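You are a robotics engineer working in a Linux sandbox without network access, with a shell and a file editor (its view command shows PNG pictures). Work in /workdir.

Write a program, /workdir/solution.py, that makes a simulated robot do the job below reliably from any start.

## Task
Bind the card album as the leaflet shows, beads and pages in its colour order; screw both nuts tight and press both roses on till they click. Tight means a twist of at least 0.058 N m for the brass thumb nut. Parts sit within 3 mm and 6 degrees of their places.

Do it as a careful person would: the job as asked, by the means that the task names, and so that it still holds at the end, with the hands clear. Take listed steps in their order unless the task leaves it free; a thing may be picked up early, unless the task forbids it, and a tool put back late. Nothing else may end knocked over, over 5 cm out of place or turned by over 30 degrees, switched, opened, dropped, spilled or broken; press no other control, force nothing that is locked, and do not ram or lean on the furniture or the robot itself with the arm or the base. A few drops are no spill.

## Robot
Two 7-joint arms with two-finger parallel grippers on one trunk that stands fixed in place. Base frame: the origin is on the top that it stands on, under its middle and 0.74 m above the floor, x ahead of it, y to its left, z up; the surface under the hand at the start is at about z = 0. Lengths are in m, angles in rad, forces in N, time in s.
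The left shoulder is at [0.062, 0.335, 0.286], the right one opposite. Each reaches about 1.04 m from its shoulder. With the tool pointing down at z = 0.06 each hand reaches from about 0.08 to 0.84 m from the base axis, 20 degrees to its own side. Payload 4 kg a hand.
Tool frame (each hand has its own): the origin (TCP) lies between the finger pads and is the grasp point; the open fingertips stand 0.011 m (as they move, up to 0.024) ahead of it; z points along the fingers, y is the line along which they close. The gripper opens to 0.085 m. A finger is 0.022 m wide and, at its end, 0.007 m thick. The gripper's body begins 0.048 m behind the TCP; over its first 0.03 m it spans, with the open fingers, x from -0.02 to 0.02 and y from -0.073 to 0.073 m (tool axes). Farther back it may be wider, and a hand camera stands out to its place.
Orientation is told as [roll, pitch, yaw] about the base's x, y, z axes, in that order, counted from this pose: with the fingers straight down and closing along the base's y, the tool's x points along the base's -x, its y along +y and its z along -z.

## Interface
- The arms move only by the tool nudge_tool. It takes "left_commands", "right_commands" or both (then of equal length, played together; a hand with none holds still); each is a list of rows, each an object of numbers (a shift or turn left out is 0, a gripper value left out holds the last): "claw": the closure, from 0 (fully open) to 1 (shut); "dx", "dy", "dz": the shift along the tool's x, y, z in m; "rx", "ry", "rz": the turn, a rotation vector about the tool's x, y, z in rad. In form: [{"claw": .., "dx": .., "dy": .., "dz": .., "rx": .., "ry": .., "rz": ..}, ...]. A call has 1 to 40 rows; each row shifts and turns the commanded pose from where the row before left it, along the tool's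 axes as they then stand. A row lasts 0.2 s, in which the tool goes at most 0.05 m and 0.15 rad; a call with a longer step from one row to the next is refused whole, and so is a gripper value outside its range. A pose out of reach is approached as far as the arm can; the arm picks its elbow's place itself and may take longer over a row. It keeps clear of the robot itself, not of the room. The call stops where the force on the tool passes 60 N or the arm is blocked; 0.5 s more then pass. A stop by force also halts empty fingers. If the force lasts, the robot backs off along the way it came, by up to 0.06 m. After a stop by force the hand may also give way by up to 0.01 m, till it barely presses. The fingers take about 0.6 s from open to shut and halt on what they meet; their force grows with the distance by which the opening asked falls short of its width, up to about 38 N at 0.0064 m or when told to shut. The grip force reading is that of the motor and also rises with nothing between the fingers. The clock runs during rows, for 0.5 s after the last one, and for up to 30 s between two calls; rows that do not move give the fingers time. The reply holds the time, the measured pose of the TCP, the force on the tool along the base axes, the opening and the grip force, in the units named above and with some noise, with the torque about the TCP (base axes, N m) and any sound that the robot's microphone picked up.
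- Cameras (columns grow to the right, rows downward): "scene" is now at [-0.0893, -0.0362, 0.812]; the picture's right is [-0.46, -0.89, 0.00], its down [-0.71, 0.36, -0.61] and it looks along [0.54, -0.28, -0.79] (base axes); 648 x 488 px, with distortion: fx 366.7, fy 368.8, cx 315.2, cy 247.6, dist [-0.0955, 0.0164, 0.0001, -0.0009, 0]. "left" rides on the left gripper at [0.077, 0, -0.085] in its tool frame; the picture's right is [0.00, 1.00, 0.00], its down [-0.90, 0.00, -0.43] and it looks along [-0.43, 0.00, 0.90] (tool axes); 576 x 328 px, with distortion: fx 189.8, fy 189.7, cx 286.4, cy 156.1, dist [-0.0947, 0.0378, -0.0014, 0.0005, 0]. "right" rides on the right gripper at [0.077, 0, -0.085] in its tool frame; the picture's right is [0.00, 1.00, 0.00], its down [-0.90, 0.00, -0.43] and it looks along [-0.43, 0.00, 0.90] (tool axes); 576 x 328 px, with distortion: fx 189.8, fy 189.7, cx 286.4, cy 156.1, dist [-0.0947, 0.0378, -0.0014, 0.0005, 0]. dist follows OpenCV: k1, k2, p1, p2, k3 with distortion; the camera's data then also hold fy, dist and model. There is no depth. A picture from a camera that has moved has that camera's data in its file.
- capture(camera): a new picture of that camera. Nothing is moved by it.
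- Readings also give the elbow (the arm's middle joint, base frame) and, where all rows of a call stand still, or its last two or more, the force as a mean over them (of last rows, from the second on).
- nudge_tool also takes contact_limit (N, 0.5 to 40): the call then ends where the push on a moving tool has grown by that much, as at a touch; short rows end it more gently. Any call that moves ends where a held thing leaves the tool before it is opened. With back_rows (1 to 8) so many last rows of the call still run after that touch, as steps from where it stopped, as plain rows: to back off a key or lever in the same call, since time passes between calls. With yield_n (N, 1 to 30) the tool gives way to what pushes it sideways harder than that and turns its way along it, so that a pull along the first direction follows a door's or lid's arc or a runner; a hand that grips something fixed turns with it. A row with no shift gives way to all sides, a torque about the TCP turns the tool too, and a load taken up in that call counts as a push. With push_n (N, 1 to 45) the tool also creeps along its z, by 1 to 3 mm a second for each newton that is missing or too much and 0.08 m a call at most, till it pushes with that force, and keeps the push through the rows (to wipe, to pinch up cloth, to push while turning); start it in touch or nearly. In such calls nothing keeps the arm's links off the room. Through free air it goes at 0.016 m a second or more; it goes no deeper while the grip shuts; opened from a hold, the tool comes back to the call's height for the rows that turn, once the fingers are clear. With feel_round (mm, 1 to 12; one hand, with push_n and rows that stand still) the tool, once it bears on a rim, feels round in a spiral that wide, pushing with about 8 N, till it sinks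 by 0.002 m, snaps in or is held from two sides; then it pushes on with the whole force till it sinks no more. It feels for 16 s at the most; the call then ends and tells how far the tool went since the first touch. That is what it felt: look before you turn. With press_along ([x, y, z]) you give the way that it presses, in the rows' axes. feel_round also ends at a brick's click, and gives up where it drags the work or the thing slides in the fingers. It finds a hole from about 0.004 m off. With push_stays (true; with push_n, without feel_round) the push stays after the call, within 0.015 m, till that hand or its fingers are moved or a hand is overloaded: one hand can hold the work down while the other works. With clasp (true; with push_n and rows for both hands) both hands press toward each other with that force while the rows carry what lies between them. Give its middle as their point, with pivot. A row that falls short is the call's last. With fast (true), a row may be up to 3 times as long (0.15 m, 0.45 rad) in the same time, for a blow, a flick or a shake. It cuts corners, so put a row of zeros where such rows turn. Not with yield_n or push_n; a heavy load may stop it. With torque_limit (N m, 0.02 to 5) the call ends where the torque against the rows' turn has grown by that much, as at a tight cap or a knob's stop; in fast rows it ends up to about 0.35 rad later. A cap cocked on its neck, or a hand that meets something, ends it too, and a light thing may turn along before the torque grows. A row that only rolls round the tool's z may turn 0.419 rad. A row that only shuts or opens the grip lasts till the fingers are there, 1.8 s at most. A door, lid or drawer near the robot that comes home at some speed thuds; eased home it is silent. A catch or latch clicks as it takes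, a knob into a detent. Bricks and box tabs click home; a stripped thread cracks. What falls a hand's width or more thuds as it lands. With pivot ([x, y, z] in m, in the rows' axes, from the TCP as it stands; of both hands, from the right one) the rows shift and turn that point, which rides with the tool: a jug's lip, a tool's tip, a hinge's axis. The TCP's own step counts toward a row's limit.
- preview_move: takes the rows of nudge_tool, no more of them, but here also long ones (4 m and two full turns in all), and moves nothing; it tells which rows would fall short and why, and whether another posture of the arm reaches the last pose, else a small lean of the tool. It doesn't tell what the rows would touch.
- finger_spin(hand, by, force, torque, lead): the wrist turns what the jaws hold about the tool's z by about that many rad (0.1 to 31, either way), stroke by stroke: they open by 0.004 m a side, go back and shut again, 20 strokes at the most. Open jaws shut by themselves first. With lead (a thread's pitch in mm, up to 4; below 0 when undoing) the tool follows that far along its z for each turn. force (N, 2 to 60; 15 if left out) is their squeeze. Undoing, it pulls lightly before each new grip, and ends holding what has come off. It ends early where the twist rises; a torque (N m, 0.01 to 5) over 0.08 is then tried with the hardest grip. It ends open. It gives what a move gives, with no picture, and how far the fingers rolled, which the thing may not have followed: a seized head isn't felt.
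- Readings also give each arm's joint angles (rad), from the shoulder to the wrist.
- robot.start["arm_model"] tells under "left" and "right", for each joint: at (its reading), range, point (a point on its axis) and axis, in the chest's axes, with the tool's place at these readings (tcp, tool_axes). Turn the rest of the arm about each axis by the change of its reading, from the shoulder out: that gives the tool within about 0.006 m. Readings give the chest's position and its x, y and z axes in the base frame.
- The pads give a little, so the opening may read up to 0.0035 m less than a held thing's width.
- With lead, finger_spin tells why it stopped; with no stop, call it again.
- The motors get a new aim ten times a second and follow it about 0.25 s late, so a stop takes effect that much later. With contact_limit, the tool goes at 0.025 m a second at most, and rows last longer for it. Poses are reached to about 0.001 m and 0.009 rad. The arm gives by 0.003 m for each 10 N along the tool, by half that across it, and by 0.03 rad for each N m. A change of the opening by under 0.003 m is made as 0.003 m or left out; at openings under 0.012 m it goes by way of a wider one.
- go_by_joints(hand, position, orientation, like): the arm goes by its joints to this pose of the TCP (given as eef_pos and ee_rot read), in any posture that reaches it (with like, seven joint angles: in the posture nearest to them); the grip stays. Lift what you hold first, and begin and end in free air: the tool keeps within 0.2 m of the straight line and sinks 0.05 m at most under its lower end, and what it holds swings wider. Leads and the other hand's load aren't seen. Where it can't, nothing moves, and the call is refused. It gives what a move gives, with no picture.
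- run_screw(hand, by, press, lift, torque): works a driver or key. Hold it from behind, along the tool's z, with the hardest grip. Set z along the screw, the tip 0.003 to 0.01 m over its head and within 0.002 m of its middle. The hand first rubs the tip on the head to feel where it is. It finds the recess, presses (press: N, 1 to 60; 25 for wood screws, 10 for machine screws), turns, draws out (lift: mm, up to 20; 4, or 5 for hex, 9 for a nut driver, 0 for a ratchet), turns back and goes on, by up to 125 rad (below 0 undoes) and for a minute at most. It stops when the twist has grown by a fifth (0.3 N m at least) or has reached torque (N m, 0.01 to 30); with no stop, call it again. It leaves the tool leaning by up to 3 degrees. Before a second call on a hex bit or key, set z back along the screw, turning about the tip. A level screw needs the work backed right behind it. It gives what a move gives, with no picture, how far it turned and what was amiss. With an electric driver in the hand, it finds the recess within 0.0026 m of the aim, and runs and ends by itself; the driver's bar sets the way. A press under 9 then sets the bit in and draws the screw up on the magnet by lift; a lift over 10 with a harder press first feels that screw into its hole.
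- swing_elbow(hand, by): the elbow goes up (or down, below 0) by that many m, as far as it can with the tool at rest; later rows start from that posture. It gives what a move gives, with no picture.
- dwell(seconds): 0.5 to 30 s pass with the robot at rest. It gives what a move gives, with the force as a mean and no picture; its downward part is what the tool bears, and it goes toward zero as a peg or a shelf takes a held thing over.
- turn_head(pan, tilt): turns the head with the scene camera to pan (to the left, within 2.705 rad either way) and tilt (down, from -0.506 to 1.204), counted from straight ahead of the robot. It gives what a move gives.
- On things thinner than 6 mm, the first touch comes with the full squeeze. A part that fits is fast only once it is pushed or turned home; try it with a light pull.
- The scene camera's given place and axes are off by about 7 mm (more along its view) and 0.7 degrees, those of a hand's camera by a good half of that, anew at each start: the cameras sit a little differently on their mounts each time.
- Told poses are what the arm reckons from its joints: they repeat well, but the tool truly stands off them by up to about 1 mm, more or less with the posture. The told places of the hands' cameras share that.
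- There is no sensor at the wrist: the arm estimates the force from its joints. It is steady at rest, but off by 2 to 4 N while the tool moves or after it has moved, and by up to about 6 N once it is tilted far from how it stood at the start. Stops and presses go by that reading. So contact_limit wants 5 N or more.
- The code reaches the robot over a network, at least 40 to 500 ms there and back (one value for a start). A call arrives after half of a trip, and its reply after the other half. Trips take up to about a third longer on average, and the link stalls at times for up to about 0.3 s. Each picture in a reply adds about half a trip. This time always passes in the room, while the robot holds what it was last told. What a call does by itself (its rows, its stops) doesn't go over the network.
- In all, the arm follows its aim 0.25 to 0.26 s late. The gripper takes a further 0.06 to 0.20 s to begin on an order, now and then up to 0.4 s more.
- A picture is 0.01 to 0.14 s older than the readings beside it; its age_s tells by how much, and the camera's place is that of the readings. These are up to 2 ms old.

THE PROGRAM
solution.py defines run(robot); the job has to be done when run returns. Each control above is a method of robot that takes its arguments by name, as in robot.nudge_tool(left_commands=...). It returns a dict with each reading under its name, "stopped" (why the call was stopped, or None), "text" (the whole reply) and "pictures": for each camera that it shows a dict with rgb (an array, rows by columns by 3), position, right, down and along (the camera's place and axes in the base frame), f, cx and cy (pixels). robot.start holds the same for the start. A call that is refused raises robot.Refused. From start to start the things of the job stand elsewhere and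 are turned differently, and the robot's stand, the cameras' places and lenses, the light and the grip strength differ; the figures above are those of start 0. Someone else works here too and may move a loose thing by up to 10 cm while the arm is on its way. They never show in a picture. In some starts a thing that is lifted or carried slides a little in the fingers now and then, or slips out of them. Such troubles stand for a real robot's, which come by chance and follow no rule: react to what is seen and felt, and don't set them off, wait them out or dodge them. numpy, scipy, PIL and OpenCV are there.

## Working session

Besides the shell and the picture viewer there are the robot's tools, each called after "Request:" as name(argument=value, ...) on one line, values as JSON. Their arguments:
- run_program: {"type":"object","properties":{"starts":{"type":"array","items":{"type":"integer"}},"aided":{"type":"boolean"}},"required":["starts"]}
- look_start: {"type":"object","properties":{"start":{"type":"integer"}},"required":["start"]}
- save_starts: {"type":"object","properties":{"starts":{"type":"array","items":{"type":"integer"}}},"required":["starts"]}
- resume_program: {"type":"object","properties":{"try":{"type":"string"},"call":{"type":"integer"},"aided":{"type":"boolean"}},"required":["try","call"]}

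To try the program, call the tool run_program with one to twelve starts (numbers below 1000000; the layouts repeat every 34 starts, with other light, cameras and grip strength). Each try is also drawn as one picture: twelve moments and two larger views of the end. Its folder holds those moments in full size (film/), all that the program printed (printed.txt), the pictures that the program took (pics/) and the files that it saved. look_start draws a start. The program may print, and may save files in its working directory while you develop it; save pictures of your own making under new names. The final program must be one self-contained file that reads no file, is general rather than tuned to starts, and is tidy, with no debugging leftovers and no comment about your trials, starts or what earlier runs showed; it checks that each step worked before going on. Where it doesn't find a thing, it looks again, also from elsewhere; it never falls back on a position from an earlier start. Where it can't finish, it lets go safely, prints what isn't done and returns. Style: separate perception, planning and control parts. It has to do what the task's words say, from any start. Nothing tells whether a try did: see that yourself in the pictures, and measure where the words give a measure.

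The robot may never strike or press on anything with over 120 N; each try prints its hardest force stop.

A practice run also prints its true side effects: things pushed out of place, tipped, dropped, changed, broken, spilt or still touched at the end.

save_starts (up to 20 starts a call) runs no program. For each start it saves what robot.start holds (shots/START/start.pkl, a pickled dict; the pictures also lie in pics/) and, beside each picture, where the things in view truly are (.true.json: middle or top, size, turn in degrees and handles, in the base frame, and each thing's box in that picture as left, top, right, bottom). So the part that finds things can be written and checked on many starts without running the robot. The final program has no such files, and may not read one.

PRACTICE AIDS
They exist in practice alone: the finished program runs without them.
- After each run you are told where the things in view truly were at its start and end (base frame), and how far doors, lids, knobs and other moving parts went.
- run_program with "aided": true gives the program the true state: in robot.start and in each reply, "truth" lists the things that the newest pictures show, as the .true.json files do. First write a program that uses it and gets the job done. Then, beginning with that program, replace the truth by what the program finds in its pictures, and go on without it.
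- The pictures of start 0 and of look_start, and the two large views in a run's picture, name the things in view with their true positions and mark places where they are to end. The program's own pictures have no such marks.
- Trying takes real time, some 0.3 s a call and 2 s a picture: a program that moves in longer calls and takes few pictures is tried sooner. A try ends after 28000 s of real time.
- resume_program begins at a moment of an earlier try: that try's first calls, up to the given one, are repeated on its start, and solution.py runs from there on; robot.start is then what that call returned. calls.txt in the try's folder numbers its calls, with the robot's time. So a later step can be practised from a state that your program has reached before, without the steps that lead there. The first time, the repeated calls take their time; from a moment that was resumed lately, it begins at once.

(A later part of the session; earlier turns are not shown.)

```bash
cd /workdir; cat src/d_boards.py src/e_parts.py
```

```text
# ======================================================================================
# Perception: boards, and the camera's place on the hand
# ======================================================================================

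WORK_AREA = np.array([[0.08, -0.46], [1.04, 0.08]])


@dataclass(eq=False)
class Thing:
    kind: str
    pose: Pose
    score: float = 1.0

    @property
    def shape(self):
        return SHAPES[self.kind]

    @property
    def handle(self):
        """The round piece that the fingers take, and its pose."""
        if isinstance(self.shape, Round):
            return self.shape, self.pose
        return KNOB, self.pose @ Pose(BUTTON + self.shape.height * Z)

    @property
    def middle(self):
        return self.pose(Z * self.shape.height / 2)

    def bodies(self, margin):
        """Convex bodies that together enclose it, each a set of points; the first is the handle."""
        if isinstance(self.shape, Round):
            return [self.pose(prism(np.zeros(3), self.shape.radius + margin, self.shape.height))]
        top, tiles = self.shape.height, 1 if self.pose.tilt < 0.03 else 8
        xs, ys = (np.linspace(-half, half, tiles + 1) for half in BOARD_HALF + margin)
        bodies = [prism(BUTTON, BUTTON_RADIUS + margin, top + BUTTON_HEIGHT)]
        bodies += [lattice(xs[i:i + 2], ys[j:j + 2], [0, top]) for i in range(tiles) for j in range(tiles)]
        if self.kind == "back cover":
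            bodies += [prism(post, POST_RADIUS + margin, POST_TOP) for post in POSTS]
        if self.kind == "front cover":
            bodies += [prism(stud, STUD_RADIUS + margin, top + STUD_HEIGHT) for stud in STUDS]
        return [self.pose(body) for body in bodies]


class GroundMap:
    """A picture laid out flat on a level plane; rows run along x, columns along y."""

    def __init__(self, view, height, cell, steepest=1.0):
        camera = view.camera.p
        radius = (camera[2] - height) * np.tan(steepest)
        low, high = np.clip([camera[:2] - radius, camera[:2] + radius], *WORK_AREA)
        xs, ys = (np.arange(a, max(b, a + 2 * cell), cell) for a, b in zip(low, high))
        self.eye, self.cell = camera, cell
        self.points = lattice(xs, ys, [height]).reshape(len(xs), len(ys), 3).astype(np.float32)
        pixels = view.project(self.points)
        self.rgb = view.sample(view.rgb, pixels)
        self.seen = (view.sample(view.clear, pixels) > 0) & (
            np.linalg.norm(self.points[..., :2] - camera[:2], axis=-1) < radius)

    def behind(self, bodies):
        """The mask of the cells in which these convex bodies, each a set of points, would show."""
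        mask = np.zeros(self.seen.shape, np.uint8)
        origin = self.points[0, 0]
        for points in bodies:
            rays = points - self.eye
            flat = self.eye + rays * (origin[2] - self.eye[2]) / np.minimum(rays[:, 2:], -0.01)
            cells = np.round((flat - origin)[:, [1, 0]] / self.cell).astype(np.int32)
            cv2.fillConvexPoly(mask, cv2.convexHull(cells), 1)
        return mask > 0


def peaks(score, least, apart):
    """The indices of the local maxima over a least score, the best first."""
    found = np.argwhere((score >= cv2.dilate(score, np.ones((apart, apart)))) & (score > least))
    return [tuple(index) for index in found[np.argsort(-score[tuple(found.T)])]]


def square_candidates(view, height, cell=0.002):
    """Level poses, up to quarter turns, at which edges form a square of a board's size."""
    ground = GroundMap(view, height, cell, steepest=1.15)
    dx, dy = (cv2.Sobel(ground.rgb, cv2.CV_32F, *order, scale=0.125) for order in ((0, 1), (1, 0)))
    seen = cv2.erode(ground.seen.astype(np.uint8), np.ones((3, 3)), borderValue=0) > 0
    energy = (dx * dx + dy * dy).sum(2) + 1e-3
    half, size = BOARD_HALF.mean() / cell, int(np.linalg.norm(BOARD_HALF) / cell) + 2
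    yaws = np.radians(np.arange(0, 90, 3))
    scores = np.zeros((len(yaws),) + seen.shape, np.float32)
    for score, yaw in zip(scores, yaws):
        for angle in (yaw, yaw + np.pi / 2):
            c, s = np.cos(angle), np.sin(angle)
            across = ((c * dx + s * dy) ** 2).sum(2)
            edge = np.sqrt(across / (across + EDGE_CONTRAST**2)) * (across / energy) ** 4
            edge = np.where(seen, cv2.dilate(edge.astype(np.float32), np.ones((2, 2))) - 0.3, 0)
            sides = lattice([-half, half], np.linspace(-half, half, 80)) @ [[c, s], [-s, c]]
            kernel = np.zeros((2 * size + 1,) * 2, np.float32)
            np.add.at(kernel, tuple(np.round(sides + size).astype(int).T), 0.5 / len(sides))
            score += cv2.filter2D(edge.astype(np.float32), -1, kernel, borderType=cv2.BORDER_CONSTANT)
    return [Pose.level(*ground.points[index], yaws[scores[:, index[0], index[1]].argmax()])
            for index in peaks(scores.max(0), 0.15, 15)[:8]]


def best_shift(view, shape, pose, shifts):
    """Of the given shifts of a pose, the one that the picture bears out best, with its score."""
    points, _, normals, share = view.outline(shape, pose)
    if share < 0.4:
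        return 0.0, pose
    scores = view.edge_support(view.project(pose(points) + shifts[:, None]), normals).mean(1)
    return scores.max(), pose.shifted(shifts[scores.argmax()])


def boards_by_margin(view, pose):
    """Which boards have a margin of the colour seen at this pose."""
    points = pose(lattice(np.linspace(-0.058, -0.036, 4), np.linspace(-0.054, 0.054, 16), [PAGE.height]))
    seen = view.sees(points)
    if seen.sum() < 8:
        return []
    shade = chroma(np.median(view.colours(points)[seen], 0))
    name = min(SHADES, key=lambda name: np.linalg.norm(shade - SHADES[name]))
    return [kind for kind in SHAPES if kind.endswith(name) and np.linalg.norm(shade - SHADES[name]) < 0.25]


def find_boards(view, ground=MAT_TOP):
    """The pages and covers in a picture that lie about level at this height."""
    shifts = lattice(*[np.linspace(-0.009, 0.009, 13)] * 2, [0.0])
    boards = []
    for square in square_candidates(view, ground + PAGE.height):
        guesses = []
        for quarter in range(4):
            pose = square.at_height(ground) @ Pose.level(0, 0, 0, quarter * np.pi / 2)
            for kind in boards_by_margin(view, pose):
                guesses.append((*best_shift(view, SHAPES[kind], pose, shifts), kind))
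        guesses.sort(key=lambda guess: -guess[0])
        for score, pose, kind in guesses[:3]:
            if score > max(0.3, 0.7 * guesses[0][0]):
                pose = fit_pose([view], SHAPES[kind], pose, slack(0.005, 0.003, 0.03, 0.05), (3, 2))
                boards.append(Thing(kind, pose, support([view], SHAPES[kind], pose)))
    return distinct([board for board in boards if board.score > 0.62], 0.07)


def distinct(things, apart):
    """Of things that stand at one place, only the best."""
    kept = []
    for thing in sorted(things, key=lambda thing: -thing.score):
        if all(np.linalg.norm((thing.middle - other.middle)[:2]) > apart for other in kept):
            kept.append(thing)
    return kept


def calibrate(views):
    """Corrects the camera's place in pictures of the mat; returns the correction and the boards."""
    sightings = [(view, board) for view in views for board in find_boards(view)]
    if not sightings:
        return np.zeros(6), []
    seen_from = [view.camera.inverse() @ board.pose for view, board in sightings]
    mount = calibrate_mount(sightings)
    for view in views:
        view.remount(mount)
    boards = distinct([Thing(board.kind, view.camera @ pose, board.score - steepness(view, board.middle))
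                       for (view, board), pose in zip(sightings, seen_from)], 0.05)
    for board in boards:
        board.pose = fit_pose([view for view, seen in sightings if nearest(boards, seen.middle) is board], board.shape,
                              Pose.level(*board.pose.p[:2], MAT_TOP, board.pose.yaw),
                              slack(0.003, 0.0002, 0.002, 0.02), (3, 2, 1.5))
    return mount, boards


def calibrate_mount(sightings):
    """The camera's error of place that makes all sightings (view, board) of each board agree."""
    boards = distinct([board for _, board in sightings], 0.02)
    owners = [int(np.argmin([np.linalg.norm(board.pose.p - other.pose.p) for other in boards]))
              for _, board in sightings]
    spread = np.r_[0.004, 0.004, 0.007, [0.007] * 3, np.tile(slack(0.01, 0.0003, 0.003, 0.03), len(boards))]
    for index, board in enumerate(boards):
        if board.kind.endswith("page"):
            spread[6 * index + 8:6 * index + 11] = 0.001, 0.03, 0.03

    def poses(x):
        for view, _ in sightings:
            view.remount(x[:6])
        level = [Pose.level(*board.pose.p[:2], MAT_TOP, board.pose.yaw) for board in boards]
        placed = [pose.adjusted(step) for pose, step in zip(level, x[6:].reshape(-1, 6))]
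        return [placed[owner] for owner in owners]

    matches = [EdgeMatch(view, board.shape, board.pose, 1.5) for view, board in sightings]
    x = np.zeros(len(spread))
    for tolerance in (20.0, 3.0, 0.8):
        for match in matches:
            match.tolerance = tolerance
        x = solve(lambda x: np.hstack([match.misfit(pose) for match, pose in zip(matches, poses(x))]), spread, x)
    return x[:6]


# ======================================================================================
# Perception: mat, leaflet and small parts
# ======================================================================================

SHEET_LEAN, SHEET_HALF_WIDTH, SHEET_LENGTH = 0.52, 0.215, 0.33
PANEL_COLUMNS, PANEL_ROWS = np.linspace(-0.207, 0.207, 6), np.linspace(0.277, 0.007, 4)
DARK_GRAIN = np.array([0.025, -0.025])  # from the wood's usual shade to the middle of its range
PRINTED_HUES = {"yellow page": 48, "green page": 110, "blue page": 210, "purple page": 275}


def disc(radius):
    return cv2.getStructuringElement(cv2.MORPH_ELLIPSE, (2 * radius + 1,) * 2)


@dataclass(frozen=True)
class Table:
    """The mat, the table's right edge, and the colours of both."""

    mat: Pose
    mat_half: np.ndarray
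    right_edge: float
    shades: tuple

    def off_mat(self, points):
        return outside_rectangle(self.mat.inverse()(points), self.mat_half)

    def ground(self, points):
        return np.where(self.off_mat(points) < 0, MAT_TOP, 0.0)

    def strangeness(self, rgb):
        """How far colours are from those of the mat and the bare top."""
        shade = chroma(rgb)
        return np.minimum(*(np.linalg.norm(shade - known, axis=-1) for known in self.shades))


def find_table(views, boards):
    grounds = [GroundMap(view, MAT_TOP, 0.0015, steepest=0.9) for view in views]
    bodies = [body for board in boards for body in board.bodies(0.004)]
    points, shades = [], []
    for ground in grounds:
        shade = chroma(ground.rgb)
        green = (shade[..., 0] < -0.1) & (shade[..., 1] < 0) & ground.seen & ~ground.behind(bodies)
        green = cv2.morphologyEx(green.astype(np.uint8), cv2.MORPH_OPEN, np.ones((9, 9))) > 0
        points.append(ground.points[green])
        shades.append(shade[green])
    if sum(map(len, points)) < 10000:
        return None
    centre, size, degrees = cv2.minAreaRect(np.vstack(points)[:, :2].copy())
    quarters = int(np.round(degrees / 90))
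    mat, half = Pose.level(*centre, 0.0, np.radians(degrees - 90 * quarters)), np.roll(size, quarters) / 2 + 0.001

    def colours_along(points):
        return np.median(np.vstack([view.colours(points)[view.sees(points)] for view in views]), 0)

    xs = np.linspace(-0.3, 0.3, 80)
    wood = chroma(colours_along(mat(lattice(xs, [-half[1] - 0.008, half[1] + 0.008], [0.0]))))
    ys = centre[1] - half[1] - np.arange(0.008, 0.07, 0.002)
    profile = np.array([colours_along(lattice(centre[0] + xs, [y], [0.0])).sum() for y in ys])
    edge = ys[1:-1][np.argmax(profile[:-2] - profile[2:])]
    return Table(mat, half, edge, (np.median(np.vstack(shades), 0), wood + DARK_GRAIN))


def on_sheet(across, up):
    """Points of the leaflet's sheet, in a level frame at the middle of its lower edge."""
    return lattice(across, up) @ [[1, 0, 0], [0, np.sin(SHEET_LEAN), np.cos(SHEET_LEAN)]]


def find_leaflet(view, table):
    """The pose at which the lines between the leaflet's panels fall on dark lines of the picture."""
    grey = view.rgb.mean(2)
    darkness = 1 - grey / (cv2.morphologyEx(grey, cv2.MORPH_CLOSE, np.ones((5, 5))) + 1)
    lines = np.minimum(darkness / 0.08, 1) * view.clear
    grid = np.vstack([on_sheet(PANEL_COLUMNS, np.linspace(0.015, 0.27, 18)),
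                      on_sheet(np.linspace(-0.2, 0.2, 28), PANEL_ROWS)])
    beside = np.vstack([on_sheet(PANEL_COLUMNS[[0, -1]] + [-0.004, 0.004], np.linspace(0.015, 0.27, 18)),
                        on_sheet(np.linspace(-0.2, 0.2, 28), PANEL_ROWS[1:] + 0.005)])
    best, score = table.mat.shifted(Y * (table.mat_half[1] + 0.04)), 0.0
    for along, across, spin, step in ((0.2, 0.05, 0.12, 0.003), (0.004, 0.004, 0.02, 0.001)):
        shifts = lattice(np.arange(-along, along, step), np.arange(-across, across, step), [0.0])
        centre, score = best, -1.0
        for yaw in np.arange(-spin, spin, 5 * step):
            pose = centre @ Pose.level(0, 0, 0, yaw)
            on, off = (view.sample(lines, view.project(np.float32(pose(points) + shifts[:, None])))
                       .mean(1) for points in (grid, beside))
            if (on - off).max() > score:
                best, score = pose.shifted(shifts[(on - off).argmax()]), (on - off).max()
    return best, score


def read_leaflet(view, leaflet):
    """The beads and pages of panels 2 to 10, from the lowest up, or None if they are unclear."""

    def patch(number, across, down):
        row, column = divmod(number - 1, 5)
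        return view.colours(leaflet(on_sheet(PANEL_COLUMNS[column] + np.linspace(*across, 30),
                                             PANEL_ROWS[row] - np.linspace(*down, 30))))

    order = []
    for number in range(2, 11):
        paper = np.median(patch(number, (0.025, 0.045), (0.005, 0.018)), 0)
        if number % 2 == 0:
            redness = np.median(chroma(200 * patch(number, (0.065, 0.076), (0.005, 0.015)) / paper)[:, 0])
            order.append("pink bead" if redness > 0.35 else "white bead" if abs(redness) < 0.2 else None)
        else:
            colours = 200 * patch(number, (0.008, 0.03), (0.028, 0.052)) / paper
            hue, saturation, _ = cv2.cvtColor(np.float32([colours]), cv2.COLOR_RGB2HSV)[0].T
            hue = np.radians(hue[saturation >= np.percentile(saturation, 75)])
            order.append(max(PRINTED_HUES, key=lambda name: np.cos(hue - np.radians(PRINTED_HUES[name])).sum()))
    return order if None not in order and sorted(order[1::2]) == sorted(PRINTED_HUES) else None


def name_part(colours, radius, width):
    """What a patch of these colours and this size is; glare may have bleached most of it."""
    red, blue = chroma(colours).T
    if np.percentile(blue, 35) < -0.38:
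        return "nut"
    if np.percentile(red + blue, 97) > 0.06 and radius < 0.014:
        return "pink bead"
    return "rose" if width > 0.0245 else "white bead"


def name_bead(view, pose):
    """A bead's name by the colour of its flank, which glare leaves alone."""
    normals = ring(1.0) @ pose.R.T
    normals = normals[np.argsort(-normals @ (view.camera.p - pose.p))[:6]]
    points = np.vstack([pose(Z * share * BEAD.height) + BEAD.radius * normals for share in (0.4, 0.55, 0.7)])
    note("flank", np.median(chroma(view.colours(points)), 0))
    return "pink bead" if np.median(chroma(view.colours(points)).sum(1)) > 0.12 else "white bead"


def find_parts(view, table, covered, cell=0.001, reach=24):
    """The beads, nuts and roses in a picture, each taken to lie flat; none are sought behind covered."""
    ground = GroundMap(view, 0.012, cell, steepest=0.95)
    bare = ground.seen & ~ground.behind(covered)
    strange = (table.strangeness(ground.rgb) > 0.15) & bare & (ground.rgb.max(2) > 25)
    solid = cv2.morphologyEx(binary_fill_holes(strange).astype(np.uint8), cv2.MORPH_OPEN, disc(3))
    depth = cv2.GaussianBlur(cv2.distanceTransform(solid, cv2.DIST_L2, 5), (0, 0), 1) * cell
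    patches = cv2.connectedComponents(solid)[1]
    parts = []
    for index in peaks(depth, 0.0035, 15):
        window = tuple(slice(max(0, i - reach), i + reach + 1) for i in index)
        points, colours = ground.points[window], ground.rgb[window]
        radius = depth[index] + cell
        beyond = np.linalg.norm(points - ground.points[index], axis=2) - radius
        patch = (beyond < 0.005) & (patches[window] == patches[index])
        area, own = patch.sum() * cell**2, colours[patch & strange[window]]
        whole = ground.seen[window][beyond < 0.002].all() and 0 < min(index)
        if area < 0.00011 or radius > 0.018 or not whole or nearest(parts, ground.points[index], 0.014):
            continue
        around = chroma(colours[(np.abs(beyond - 0.007) < 0.002) & ground.seen[window]])
        if np.mean(np.linalg.norm(around - np.median(chroma(own), 0), axis=1) < 0.07) < 0.25:
            centre = points[patch].mean(0)
            width = np.ptp(points[patch] @ unit(np.cross(centre - ground.eye, Z))) + cell
            parts.append(Thing(name_part(own, radius, width), Pose.level(*centre[:2], table.ground(centre)),
                               1 / np.linalg.norm(centre - ground.eye)))
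    return parts


def resting_pose(shape, axis, seen_at, eye, table):
    """The pose of a round part that rests with this axis, its middle on the eye's ray through seen_at."""
    sine = np.linalg.norm(axis[:2])
    ground = MAT_TOP if table.off_mat(seen_at) < (-0.004 if sine else 0.004) else 0.0
    height = ground + shape.radius * sine + shape.height / 2 * abs(axis[2])
    middle = eye + (seen_at - eye) * (height - eye[2]) / (seen_at[2] - eye[2])
    return Pose(middle - axis * shape.height / 2, turn_onto(Z, axis))


def resting_axes(place, table):
    """The axes other than upright that a round part may have there: on its rim, or leaning on the mat."""
    ways = ring(1.0, count=12) @ table.mat.R.T
    axes = list(ways)
    if -0.004 < table.off_mat(place) < 0.016:
        outward = max(ways[::3], key=lambda way: table.off_mat(place + 0.005 * way))
        axes += [np.sin(tilt) * outward + np.cos(tilt) * Z for tilt in np.radians([15, 25, 35, 45, 55, 70])]
    return axes


def fit_part(view, part, table):
    """A round part with its tilt, from a close picture."""
    shape, shifts = part.shape, lattice(*[np.linspace(-0.0045, 0.0045, 9)] * 2, [0.0])
    patch = view.silhouette(part.bodies(0.006)) & (table.strangeness(view.rgb) > 0.15)

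    def overlap(pose):
        own = view.silhouette(Thing(part.kind, pose).bodies(0.0))
        return (own & patch).sum() / max(1, (own | patch).sum())

    upright, *tipped = [best_shift(view, shape, resting_pose(shape, axis, part.middle, view.camera.p, table), shifts)
                        for axis in [Z] + resting_axes(part.middle, table)]
    fits = []
    for _, pose in [upright] + sorted(tipped, key=lambda guess: -guess[0] - overlap(guess[1]) / 2)[:3]:
        pose = fit_pose([view], shape, pose, slack(0.003, 0.0003, 0.1 * (pose is not upright[1]), 0), (2.5, 1.5))
        fits.append(Thing(part.kind, pose, support([view], shape, pose) + overlap(pose) / 2))

    def credit(fit):
        if fit.pose.tilt > 0.01:
            return fit.score
        in_the_mat = fit.pose.p[2] < MAT_TOP / 2 and table.off_mat(fit.middle) < shape.radius - 0.002
        return fit.score + (-0.3 if in_the_mat else 0.08)

    return max(fits, key=credit)
```

```bash
cd /workdir; cat src/f_scene.py src/g_kinematics.py src/h_planner.py
```

```text
# ======================================================================================
# Perception: what is known of the scene
# ======================================================================================


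@dataclass
class Album:
    """The back cover, and what has been put on it with poses in its frame."""

    pose: Pose
    fitted: list = field(default_factory=list)

    def things(self):
        return [Thing("back cover", self.pose)] + [Thing(thing.kind, self.pose @ thing.pose) for thing in self.fitted]

    def top(self):
        """The uppermost board, in the album's frame."""
        boards = [thing for thing in self.fitted if isinstance(thing.shape, Board)]
        return boards[-1] if boards else Thing("back cover", Pose(np.zeros(3)))

    def level(self):
        return self.top().pose.p[2] + self.top().shape.height

    def posts(self):
        return Posts(min(0.03, POST_TOP - self.level() - 0.003))

    def caps(self):
        """The bodies of its nuts and roses, which hide the posts and studs."""
        return [body for thing in self.things() if thing.kind in ("nut", "rose") for body in thing.bodies(0.002)]

    def seat(self, kind, index):
        """Where the first or second thing of a kind goes next, in the album's frame."""
        if isinstance(SHAPES[kind], Board):
            return Pose(Z * (self.level() + BEAD.height))
        return Pose((STUDS if kind == "rose" else POSTS)[index] + Z * self.level())

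    def locate(self, view):
        """Finds the album anew by its uppermost board and its posts; returns whether it did."""
        top, view = self.top(), view.without(self.caps())
        expected = self.pose @ top.pose
        pose = fit_pose([view], top.shape, expected, slack(0.003, 0.001, 0.02, 0.03))
        if support([view], top.shape, pose) < 0.6:
            pose = next((board.pose for board in find_boards(view, expected.p[2]) if board.kind == top.kind), None)
            if pose is None:
                return False
        if np.linalg.norm((pose(POSTS) - expected(POSTS))[:, :2], axis=1).max() > 0.0015:
            self.pose = Pose.level(*pose.p[:2], MAT_TOP, pose.yaw)
        self.refine(view, self.posts())
        return True

    def is_seated(self, view, thing, rise=0.003):
        """Whether the picture shows a fitted thing at its place, or at most so much higher."""
        place = self.pose @ thing.pose
        tilt = 0.02 * isinstance(thing.shape, Board)
        pose = fit_pose([view], thing.shape, place, slack(0.001, 0.002, tilt, tilt))
        error = place.inverse() @ pose
        note("seated", thing.kind, error.p * 1e3, rotation_vector(error.R) * 1e3, support([view], thing.shape, pose))
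        return (support([view], thing.shape, pose) > 0.45 and np.linalg.norm(error.p[:2]) < 0.003
                and error.p[2] < rise and np.linalg.norm(rotation_vector(error.R)) < 0.1)

    def refine(self, view, pins):
        """Corrects the pose by the posts or a stud; returns whether they could be made out."""
        pose = fit_pose([view], pins, self.pose, slack(0.001, 0.0001, 0, 0.01), (3, 2, 1.5))
        seen = support([view], pins, pose) > 0.35
        if seen:
            self.pose = pose.at_height(MAT_TOP)
        return seen

    def is_in_place(self, view):
        """Whether the picture shows the uppermost board where it is thought to be."""
        top = self.top()
        pose = fit_pose([view], top.shape, self.pose @ top.pose, slack(0.0005, 0.0005, 0.005, 0.005), (1.5,))
        return support([view], top.shape, pose) > 0.55


@dataclass
class Scene:
    table: Table
    leaflet: Pose
    album: Album
    loose: list

    def covered(self):
        """Convex bodies behind which no small part can be made out."""
        boards = [thing for thing in self.loose if isinstance(thing.shape, Board)]
        bodies = [body for thing in boards + self.album.things() for body in thing.bodies(0.003)]
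        (x, y), width = BOARD_HALF + 0.003, SHEET_HALF_WIDTH + 0.005
        return bodies + [self.album.pose(lattice([-x, x], [-y, y], [0, self.album.level()])),
                         self.leaflet(np.vstack([lattice([-width, width], [-0.003, 0.3], [0.0]),
                                                 on_sheet([-width, width], [0.2])])),
                         lattice([0, 1.2], [-1, self.table.right_edge + 0.002], [0.0]),
                         lattice([-0.2, 0.115], [-1, 1], [0.0])]

    def notice(self, view):
        """Brings the loose things that this picture shows up to date."""
        self.notice_boards(view)
        covered = self.covered()
        found = find_parts(view, self.table, covered)
        for thing in found:
            if thing.kind == "white bead" and self.album.top().kind == "front cover":
                thing.kind = "rose"  # no beads are left by then
        for thing in [thing for thing in self.loose if isinstance(thing.shape, Round)]:
            twin = nearest(found, thing.middle, 0.012)
            if twin and {twin.kind, thing.kind} == {"pink bead", "white bead"}:
                twin.kind = thing.kind = "pink bead"
            if twin and twin.score < 0.9 * thing.score:
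                found.remove(twin)
            elif twin or in_plain_sight(view, thing.middle, 0.02, covered):
                self.loose.remove(thing)
        self.loose += found

    def notice_boards(self, view, search=False):
        for board in [thing for thing in self.loose if isinstance(thing.shape, Board)]:
            if view.outline(board.shape, board.pose)[3] > 0.55 and steepness(view, board.middle) < 0.9:
                pose = fit_pose([view], board.shape, board.pose, slack(0.002, 0.0005, 0.005, 0.02), (3, 2))
                if support([view], board.shape, pose) < 0.55:
                    self.loose.remove(board)
                    search = True
        for board in find_boards(view) if search else []:
            if np.linalg.norm((board.pose.p - self.album.pose.p)[:2]) > 0.06 and board.kind != "back cover" and (
                    board.kind not in [thing.kind for thing in self.album.fitted]):
                self.loose = [thing for thing in self.loose if thing.kind != board.kind] + [board]


def nearest(things, place, within=np.inf):
    distances = [np.linalg.norm((thing.middle - place)[:2]) for thing in things]
    return things[int(np.argmin(distances))] if things and min(distances) < within else None


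def steepness(view, point):
    """The angle from the vertical at which the camera sees a point."""
    return np.arccos(unit(view.camera.p - point)[2])


def in_plain_sight(view, point, radius, covered):
    ground = GroundMap(view, point[2], 0.004, steepest=0.85)
    around = np.linalg.norm(ground.points - point, axis=2)
    bare = ~ground.behind(covered)
    return around.min() < 0.004 and ground.seen[around < radius].all() and bare[around < 0.004].all()


def fit_held(view, held):
    """A thing in the fingers, with its pose in the tool frame; it may have slid or turned between the pads."""
    shape, guess = held.shape, view.tool @ held.pose
    if isinstance(shape, Round):
        poses = [fit_pose([view], shape, guess, slack(0.0006, 0.0007, 0, 0), (3, 2, 1.5))]
    else:
        poses = [fit_pose([view], shape, guess, slack(0.002, 0.002, 0.05, 0.03), (5, 3, 2, 1.5))]
    if support([view], shape, poses[0]) < (0.7 if isinstance(shape, Board) else 0.3):
        pivot = view.tool @ Pose(held.handle[1](Z * held.handle[0].shoulder / 2))
        shifts = lattice(np.linspace(-0.006, 0.006, 9), [0.0], np.linspace(-0.003, 0.006, 7)) @ view.tool.R.T
        swings = [best_shift(view, shape, pivot @ Pose(np.zeros(3), turn(Y * angle)) @ pivot.inverse() @ guess, shifts)
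                  for angle in np.linspace(-0.6, 0.6, 41)]
        poses.append(fit_pose([view], shape, max(swings, key=lambda swing: swing[0])[1],
                              slack(0.001, 0.001, 0.03, 0.03), (3, 2, 1.5)))
    return max((Thing(held.kind, view.tool.inverse() @ pose, support([view], shape, pose)) for pose in poses),
               key=lambda fit: fit.score)


# ======================================================================================
# Planning: the arm's joints
# ======================================================================================

SWIVEL = 0.7  # how far the elbow stands outward from straight up
ROW_SHIFT, ROW_TURN = 0.045, 0.14


class Kinematics:
    def __init__(self, start, side):
        model = start["arm_model"][side]
        chest = Pose(np.array(start["chest position"]), np.array(start["chest axes"]).T)
        self.zero, self.limits = np.array(model["at"]), np.array(model["range"])
        self.points, self.axes = chest(model["point"]), unit(np.array(model["axis"]) @ chest.R.T)
        self.tool = chest @ Pose(np.array(model["tcp"]), np.array(model["tool_axes"]).T)
        self.shoulder = self.points[1]
        self.wrist_in_tool = self.tool.inverse()(self.points[5]) * Z

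    def forward(self, joints):
        """The tool's pose, and each joint's place and axis."""
        R, p, places, axes = np.eye(3), np.zeros(3), [], []
        for point, axis, angle in zip(self.points, self.axes, joints - self.zero):
            places.append(R @ point + p)
            axes.append(R @ axis)
            R = R @ turn(axis * angle)
            p = places[-1] - R @ point
        return Pose(p, R) @ self.tool, np.array(places), np.array(axes)

    def swivel(self, joints):
        places = self.forward(joints)[1]
        line = unit(places[5] - places[1])
        up, elbow = unit(Z - line[2] * line), places[3] - places[1]
        return np.arctan2(elbow @ np.cross(line, up), elbow @ up)

    def inverse(self, goal, joints, swivel=None):
        """The nearest joint angles that reach the goal, or None."""
        for _ in range(30):
            pose, places, axes = self.forward(joints)
            error = np.r_[goal.p - pose.p, 0.3 * cv2.Rodrigues(goal.R @ pose.R.T)[0][:, 0]]
            slopes = np.hstack([np.cross(axes, pose.p - places), 0.3 * axes]).T
            if swivel is not None:
                now = self.swivel(joints)
                nudged = [self.swivel(joints + nudge) for nudge in 1e-4 * np.eye(7)]
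                slopes = np.vstack([slopes, 0.1 * (np.array(nudged) - now) / 1e-4])
                error = np.r_[error, 0.1 * (swivel - now)]
            if np.abs(error).max() < 5e-4:
                return joints
            step = slopes.T @ np.linalg.solve(slopes @ slopes.T + 1e-4 * np.eye(len(error)), error)
            joints = joints + step * min(1.0, 0.4 / np.abs(step).max())
        return None

    def follow(self, poses, joints):
        """The joint angles after these poses, or None where one is out of reach or near a stop."""
        spare = np.minimum(0.1, np.abs(self.limits - joints[:, None]).min(1) - 0.03)
        for pose in poses:
            joints = self.inverse(pose, joints)
            if joints is None or np.any(np.abs(joints - self.limits.mean(1)) > np.ptp(self.limits, axis=1) / 2 - spare):
                return None
        return joints

    def reaches(self, places, axes):
        """Whether the wrist is at an easy distance with the TCP at these places and lifted from them."""
        wrist = places + axes @ self.wrist_in_tool - self.shoulder
        lifted = wrist + (TRAVEL_HEIGHT - places[..., 2:]) * Z
        near, far = np.sort([np.linalg.norm(wrist, axis=-1), np.linalg.norm(lifted, axis=-1)], axis=0)
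        return (near > 0.27) & (far < 0.715) & (np.linalg.norm(wrist[..., :2], axis=-1) > 0.25)


def lean_and_yaw(axes):
    """Tool axes as a lean, given as a rotation vector, followed by a turn about the vertical."""
    lean = turn_onto(-Z, axes[:, 2])
    yaw = Pose(np.zeros(3), lean.T @ axes @ TOOL_DOWN).yaw
    return rotation_vector(lean) @ turn(Z * yaw), yaw


def line(start, goal, extra_turns=0, step=ROW_SHIFT):
    """Poses a row apart, straight from start to goal; the yaw takes the short way plus whole turns."""
    (lean, yaw), (goal_lean, goal_yaw) = lean_and_yaw(start.R), lean_and_yaw(goal.R)
    spin = wrap(goal_yaw - yaw) + 2 * np.pi * extra_turns
    rows = max(np.linalg.norm(goal.p - start.p) / step, (abs(spin) + np.linalg.norm(goal_lean - lean)) / ROW_TURN)
    return [Pose(start.p + share * (goal.p - start.p),
                 turn(Z * (yaw + share * spin)) @ turn(lean + share * (goal_lean - lean)) @ TOOL_DOWN)
            for share in np.linspace(0, 1, int(np.ceil(rows - 1e-6)) + 1)[1:]]


# ======================================================================================
# Planning: clearance, routes, grasps and places to set things down
# ======================================================================================

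TRAVEL_HEIGHT = 0.13  # of the TCP; a held thing then clears the posts
HUB = np.array([0.48, -0.25, 0.28])  # of the TCP, where the arm has room to change its posture
USUAL_POSTURE = np.array([-0.5, 0.6, -1.5, 2.1, 0.65, 1.1, 1.8])
YAWS = np.radians(np.arange(0, 360, 10))
SPINS = np.radians([0, 15, -15, 30, -30])  # of the hand against the album, with the posts in sight
LEANS = np.radians([0, 10, -10, 20, -20, 30, -30, 40, 50, 58])


class Relief:
    """The height of whatever stands on the table, in cells of a millimetre."""

    CORNER, CELLS = np.array([0.0, -0.56]), np.array([1150, 900])

    def __init__(self, scene, bodies):
        self.heights = np.zeros(self.CELLS, np.float32)
        (x, y), width = scene.table.mat_half + 0.001, SHEET_HALF_WIDTH + 0.01
        fixed = [scene.table.mat(corners_of(-x, x, -y, y, MAT_TOP))]
        for height in np.arange(0.008, SHEET_LENGTH * np.cos(SHEET_LEAN) + 0.008, 0.008):
            front = (height - 0.008) * np.tan(SHEET_LEAN) - 0.002
            fixed.append(scene.leaflet(corners_of(-width, width, front, 0.3, height)))
        for body in sorted(fixed + bodies, key=lambda body: body[:, 2].max()):
            outline = cv2.convexHull(np.ascontiguousarray(self.cells(body)[:, ::-1]))
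            cv2.fillConvexPoly(self.heights, outline, float(body[:, 2].max()))

    def cells(self, points):
        return ((points[..., :2] - self.CORNER) * 1000 + 0.5).astype(np.int32)

    def clearance(self, points):
        """How far a set of points, along the last axis but one, could sink."""
        i, j = np.moveaxis(np.clip(self.cells(points), 0, self.CELLS - 1), -1, 0)
        return (points[..., 2] - self.heights[i, j]).min(-1)


def box_surface(low, high, spacing):
    points = lattice(*[np.linspace(a, b, int((b - a) / spacing) + 2) for a, b in zip(low, high)])
    return points[(np.isclose(points, low) | np.isclose(points, high)).any(1)]


@functools.lru_cache(maxsize=None)
def hand_points(opening, margin=0.002):
    """Points all over the hand, grown sideways by the margin."""
    grow = np.array([margin, margin, 0.0])
    boxes = [*finger_boxes(opening), *WRIST_BOXES]
    spacings = [0.007, 0.012, 0.02, 0.03] * 2 + [0.03, 0.05, 0.07, 0.035]
    return np.vstack([box_surface(low - grow, high + grow, spacing)
                      for (low, high), spacing in zip(boxes, spacings)]).astype(np.float32)


def underside(shape, margin=0.0):
    """Points of a thing's underside."""
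    if isinstance(shape, Round):
        return np.vstack([prism(np.zeros(3), shape.radius + margin, shape.height), np.zeros(3)])
    return lattice(*[np.linspace(-half, half, 13) for half in BOARD_HALF + margin], [0.0])


def jaw_opening(shape):
    """The opening with which the fingers come down round a thing."""
    return round(2 * (shape if isinstance(shape, Round) else KNOB).radius + 0.012, 3)


def centred(thing):
    """A thing in the tool frame, once the shutting fingers have squared it up between them."""
    shape, handle = thing.handle
    middle, axis = handle(Z * shape.shoulder / 2), handle.R[:, 2]
    squared = unit(axis * [1, 0, 1]) if abs(axis[1]) < 0.6 else Y * np.sign(axis[1])
    return Thing(thing.kind, Pose(middle * [1, 0, 1], turn_onto(axis, squared)) @ thing.pose.shifted(-middle))


def landing_cost(thing, tilt):
    """How far from ready a round part is once it is let go with its axis at this angle from upright."""
    if thing.shape is BEAD:
        tilt = min(tilt, np.pi - tilt)
    if tilt < 0.8:
        return tilt**2
    return 1.5 if abs(tilt - np.pi / 2) < 0.13 else 4.0


def best_landing(thing, axis_in_tool, lean):
    """The lean at which to set down a thing that was taken with this lean, and what that leaves to do."""
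    if isinstance(thing.shape, Board):
        return min(((landing_cost(thing, np.arccos(min(1.0, (tool_axes(0, end) @ axis_in_tool)[2]))), end)
                    for end in lean + np.linspace(-0.2, 0.2, 21)))[::-1]
    tilts = [np.arccos(np.clip((tool_axes(0, end) @ axis_in_tool)[2], -1, 1)) for end in LEANS]
    return min((landing_cost(thing, tilt) + 0.1 * abs(end), end) for tilt, end in zip(tilts, LEANS))[::-1]


def viewpoint(axes, target, height=TRAVEL_HEIGHT, upward=0.0):
    """The tool's pose from which the target shows that many rad above the middle of the picture."""
    sight = axes @ turn(Y * (upward - 0.445)) @ Z
    camera_height = height + (axes @ CAMERA_IN_TOOL)[2]
    return Pose(target + sight * (camera_height - target[2]) / sight[2] - axes @ CAMERA_IN_TOOL, axes)


class Planner:
    def __init__(self, kinematics, scene):
        self.kinematics, self.scene = kinematics, scene

    def relief(self, target):
        """The relief of the scene with this thing in it, less its handle."""
        others = [thing for thing in self.scene.loose + self.scene.album.things() if thing is not target]
        return Relief(self.scene, [body for thing in others for body in thing.bodies(0.001)] + target.bodies(0.001)[1:])

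    def route(self, start, joints, goal, load=np.zeros((0, 3))):
        """Poses that lead up, across and down to the goal with the joints at the end, or None."""
        points = np.vstack([hand_points(0.04), load])
        relief = Relief(self.scene, [body for thing in self.scene.album.things() for body in thing.bodies(0.005)])
        high_start, high_goal = (pose.at_height(max(pose.p[2], TRAVEL_HEIGHT)) for pose in (start, goal))
        least = min(0.012, relief.clearance(np.array([high_start(points), high_goal(points)])).min() - 0.002)
        middle = self.scene.table.mat.p[1]
        aside = [pose.shifted(Y * min(0.0, middle - pose.p[1])) for pose in (high_start, high_goal)]
        hub = np.array([0.5, middle, TRAVEL_HEIGHT])
        spin = wrap(lean_and_yaw(goal.R)[1] - lean_and_yaw(start.R)[1])
        turns = sorted((-1, 0, 1), key=lambda extra: abs(spin + 2 * np.pi * extra))
        for extra in [extra for extra in turns if abs(joints[6] + spin + 2 * np.pi * extra) < 4.6]:
            for leave, arrive in ((high_start, high_goal), aside, (Pose(hub, start.R), Pose(hub, goal.R))):
                across = line(high_start, leave) + line(leave, arrive, extra) + line(arrive, high_goal)
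                poses = line(start, high_start) + across + line(high_goal, goal)
                if all(relief.clearance(pose(points)) > least for pose in across):
                    end = self.kinematics.follow(poses, joints)
                    if end is not None:
                        return poses, end
        return None

    def way_back(self, joints):
        """Postures that lead clear of the leaflet to the usual one at the hub, or none."""
        usual = self.kinematics.inverse(Pose(HUB, TOOL_DOWN), USUAL_POSTURE, SWIVEL)
        usual[6] = np.clip(joints[6], -2.4, 2.4)
        relief, points = Relief(self.scene, []), hand_points(0.04)
        if any(relief.clearance(self.kinematics.forward(posture)[0](points)) < 0.08
               for posture in np.linspace(joints, usual, 20)):
            return []
        return np.linspace(joints, usual, int(np.abs(usual - joints).max()) + 2)[1:]

    def grasps(self, thing, yaws, leans, near_yaw):
        """Poses of the tool that take the thing, the best first, each with its lean."""
        handle, pose = thing.handle
        relief, opening = self.relief(thing), jaw_opening(thing.shape)
        core = pose(np.linspace(0.05, 0.95, 8)[:, None] * Z * handle.shoulder)
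        middle, tip = core.mean(0), fingertip(2 * handle.radius)
        tight = np.vstack([hand_points(opening), hand_points(round(2 * handle.radius, 3))[:80]])
        loose = hand_points(opening, 0.006)
        found = []
        for yaw, lean in itertools.product(yaws, leans):
            axes = tool_axes(yaw, lean)
            if not self.kinematics.reaches(middle - tip * axes[:, 2], axes):
                continue
            offsets = np.arange(-0.009, 0.0091, 0.003)
            places = middle - tip * axes[:, 2] + offsets[:, None] * tool_axes(yaw)[:, 0]
            room = relief.clearance(places[:, None] + tight @ axes.T) - 0.0025
            sink = np.minimum(room, 0.008)
            places[:, 2] -= sink
            local = (core - places[:, None]) @ axes
            inside = np.minimum(0.011 - np.abs(local[..., 0]), tip - local[..., 2])
            hold = np.clip(inside / 0.004, 0, 1).mean(1)
            cramped = relief.clearance(places[:, None] + loose @ axes.T) < 0
            costs = 2 * (1 - hold) + 0.5 * cramped + 12 * np.abs(offsets)
            best = np.argmin(costs)
            if hold[best] > 0.2:
                axis = pose.R[:, 2] @ axes
                cost = costs[best] + 0.8 * abs(lean) + 0.6 * abs(axis[1]) + 0.08 * abs(wrap(yaw - near_yaw))
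                found.append((cost + best_landing(thing, axis, lean)[1], Pose(places[best], axes), lean))
        return [grasp[1:] for grasp in sorted(found, key=lambda grasp: grasp[0])]

    def is_easy_to_take(self, thing):
        """Whether the hand could come down squarely on a board that lies so."""
        if isinstance(thing.shape, Round):
            return True
        flat = Thing(thing.kind, Pose.level(*thing.pose.p[:2], MAT_TOP, thing.pose.yaw))
        return len(self.grasps(flat, flat.pose.yaw + SPINS, [0.0], 0.0)) >= 3

    def parkings(self, thing, in_hand, lean, start, reserved=(), ignoring=()):
        """Poses of the tool that set the thing down on free mat in easy reach, the best first."""
        table, is_board = self.scene.table, isinstance(thing.shape, Board)
        others = [other for other in self.scene.loose if other is not thing and other not in ignoring]
        bodies = [body for other in others + list(reserved) + self.scene.album.things() for body in other.bodies(0.002)]
        relief = Relief(self.scene, bodies)
        spots = table.mat(lattice(*[np.arange(0.025 - half, half - 0.025, 0.012) for half in table.mat_half], [0.0]))
        spots = spots[self.kinematics.reaches(spots * 1.0, TOOL_DOWN)
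                      & (np.abs(np.linalg.norm((spots - self.kinematics.shoulder)[:, :2], axis=1) - 0.49) < 0.19)]
        held = Thing(thing.kind, in_hand)
        handle = held.handle[1](Z * held.handle[0].height / 2)
        footprint = in_hand(underside(thing.shape, 0.003))
        around = ring(0.022, count=16) * (thing.shape.radius / 0.022 + 0.9) if not is_board else np.zeros((1, 3))
        hand = hand_points(jaw_opening(thing.shape))
        found = []
        for yaw in YAWS[::2]:
            axes = tool_axes(yaw, lean)
            lowest = (np.vstack([in_hand(underside(thing.shape)), hand]) @ axes.T)[:, 2].min()
            places = spots - axes @ handle * [1, 1, 0] + Z * (MAT_TOP - lowest)
            places = places[self.kinematics.reaches(places, axes)]
            room = np.vstack([footprint @ axes.T, around + axes @ handle]) * [1, 1, 0] + lowest * Z
            places = places[relief.clearance(places[:, None] + room.astype(np.float32)) > -0.001]
            if is_board:
                places = places[table.off_mat(places + axes @ in_hand.p) < -0.03]
            overhang = np.maximum(table.off_mat(places[:, None] + room[::6]), 0).max(1)
            costs = (np.linalg.norm(places - start.p, axis=1) + 10 * overhang
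                     + 0.1 * abs(wrap(yaw - lean_and_yaw(start.R)[1])))
            found += [(costs[index], Pose(places[index], axes)) for index in np.argsort(costs)[:40]]
        return (pose for _, pose in sorted(found, key=lambda parking: parking[0])
                if relief.clearance(pose(hand)) > -0.001)
```

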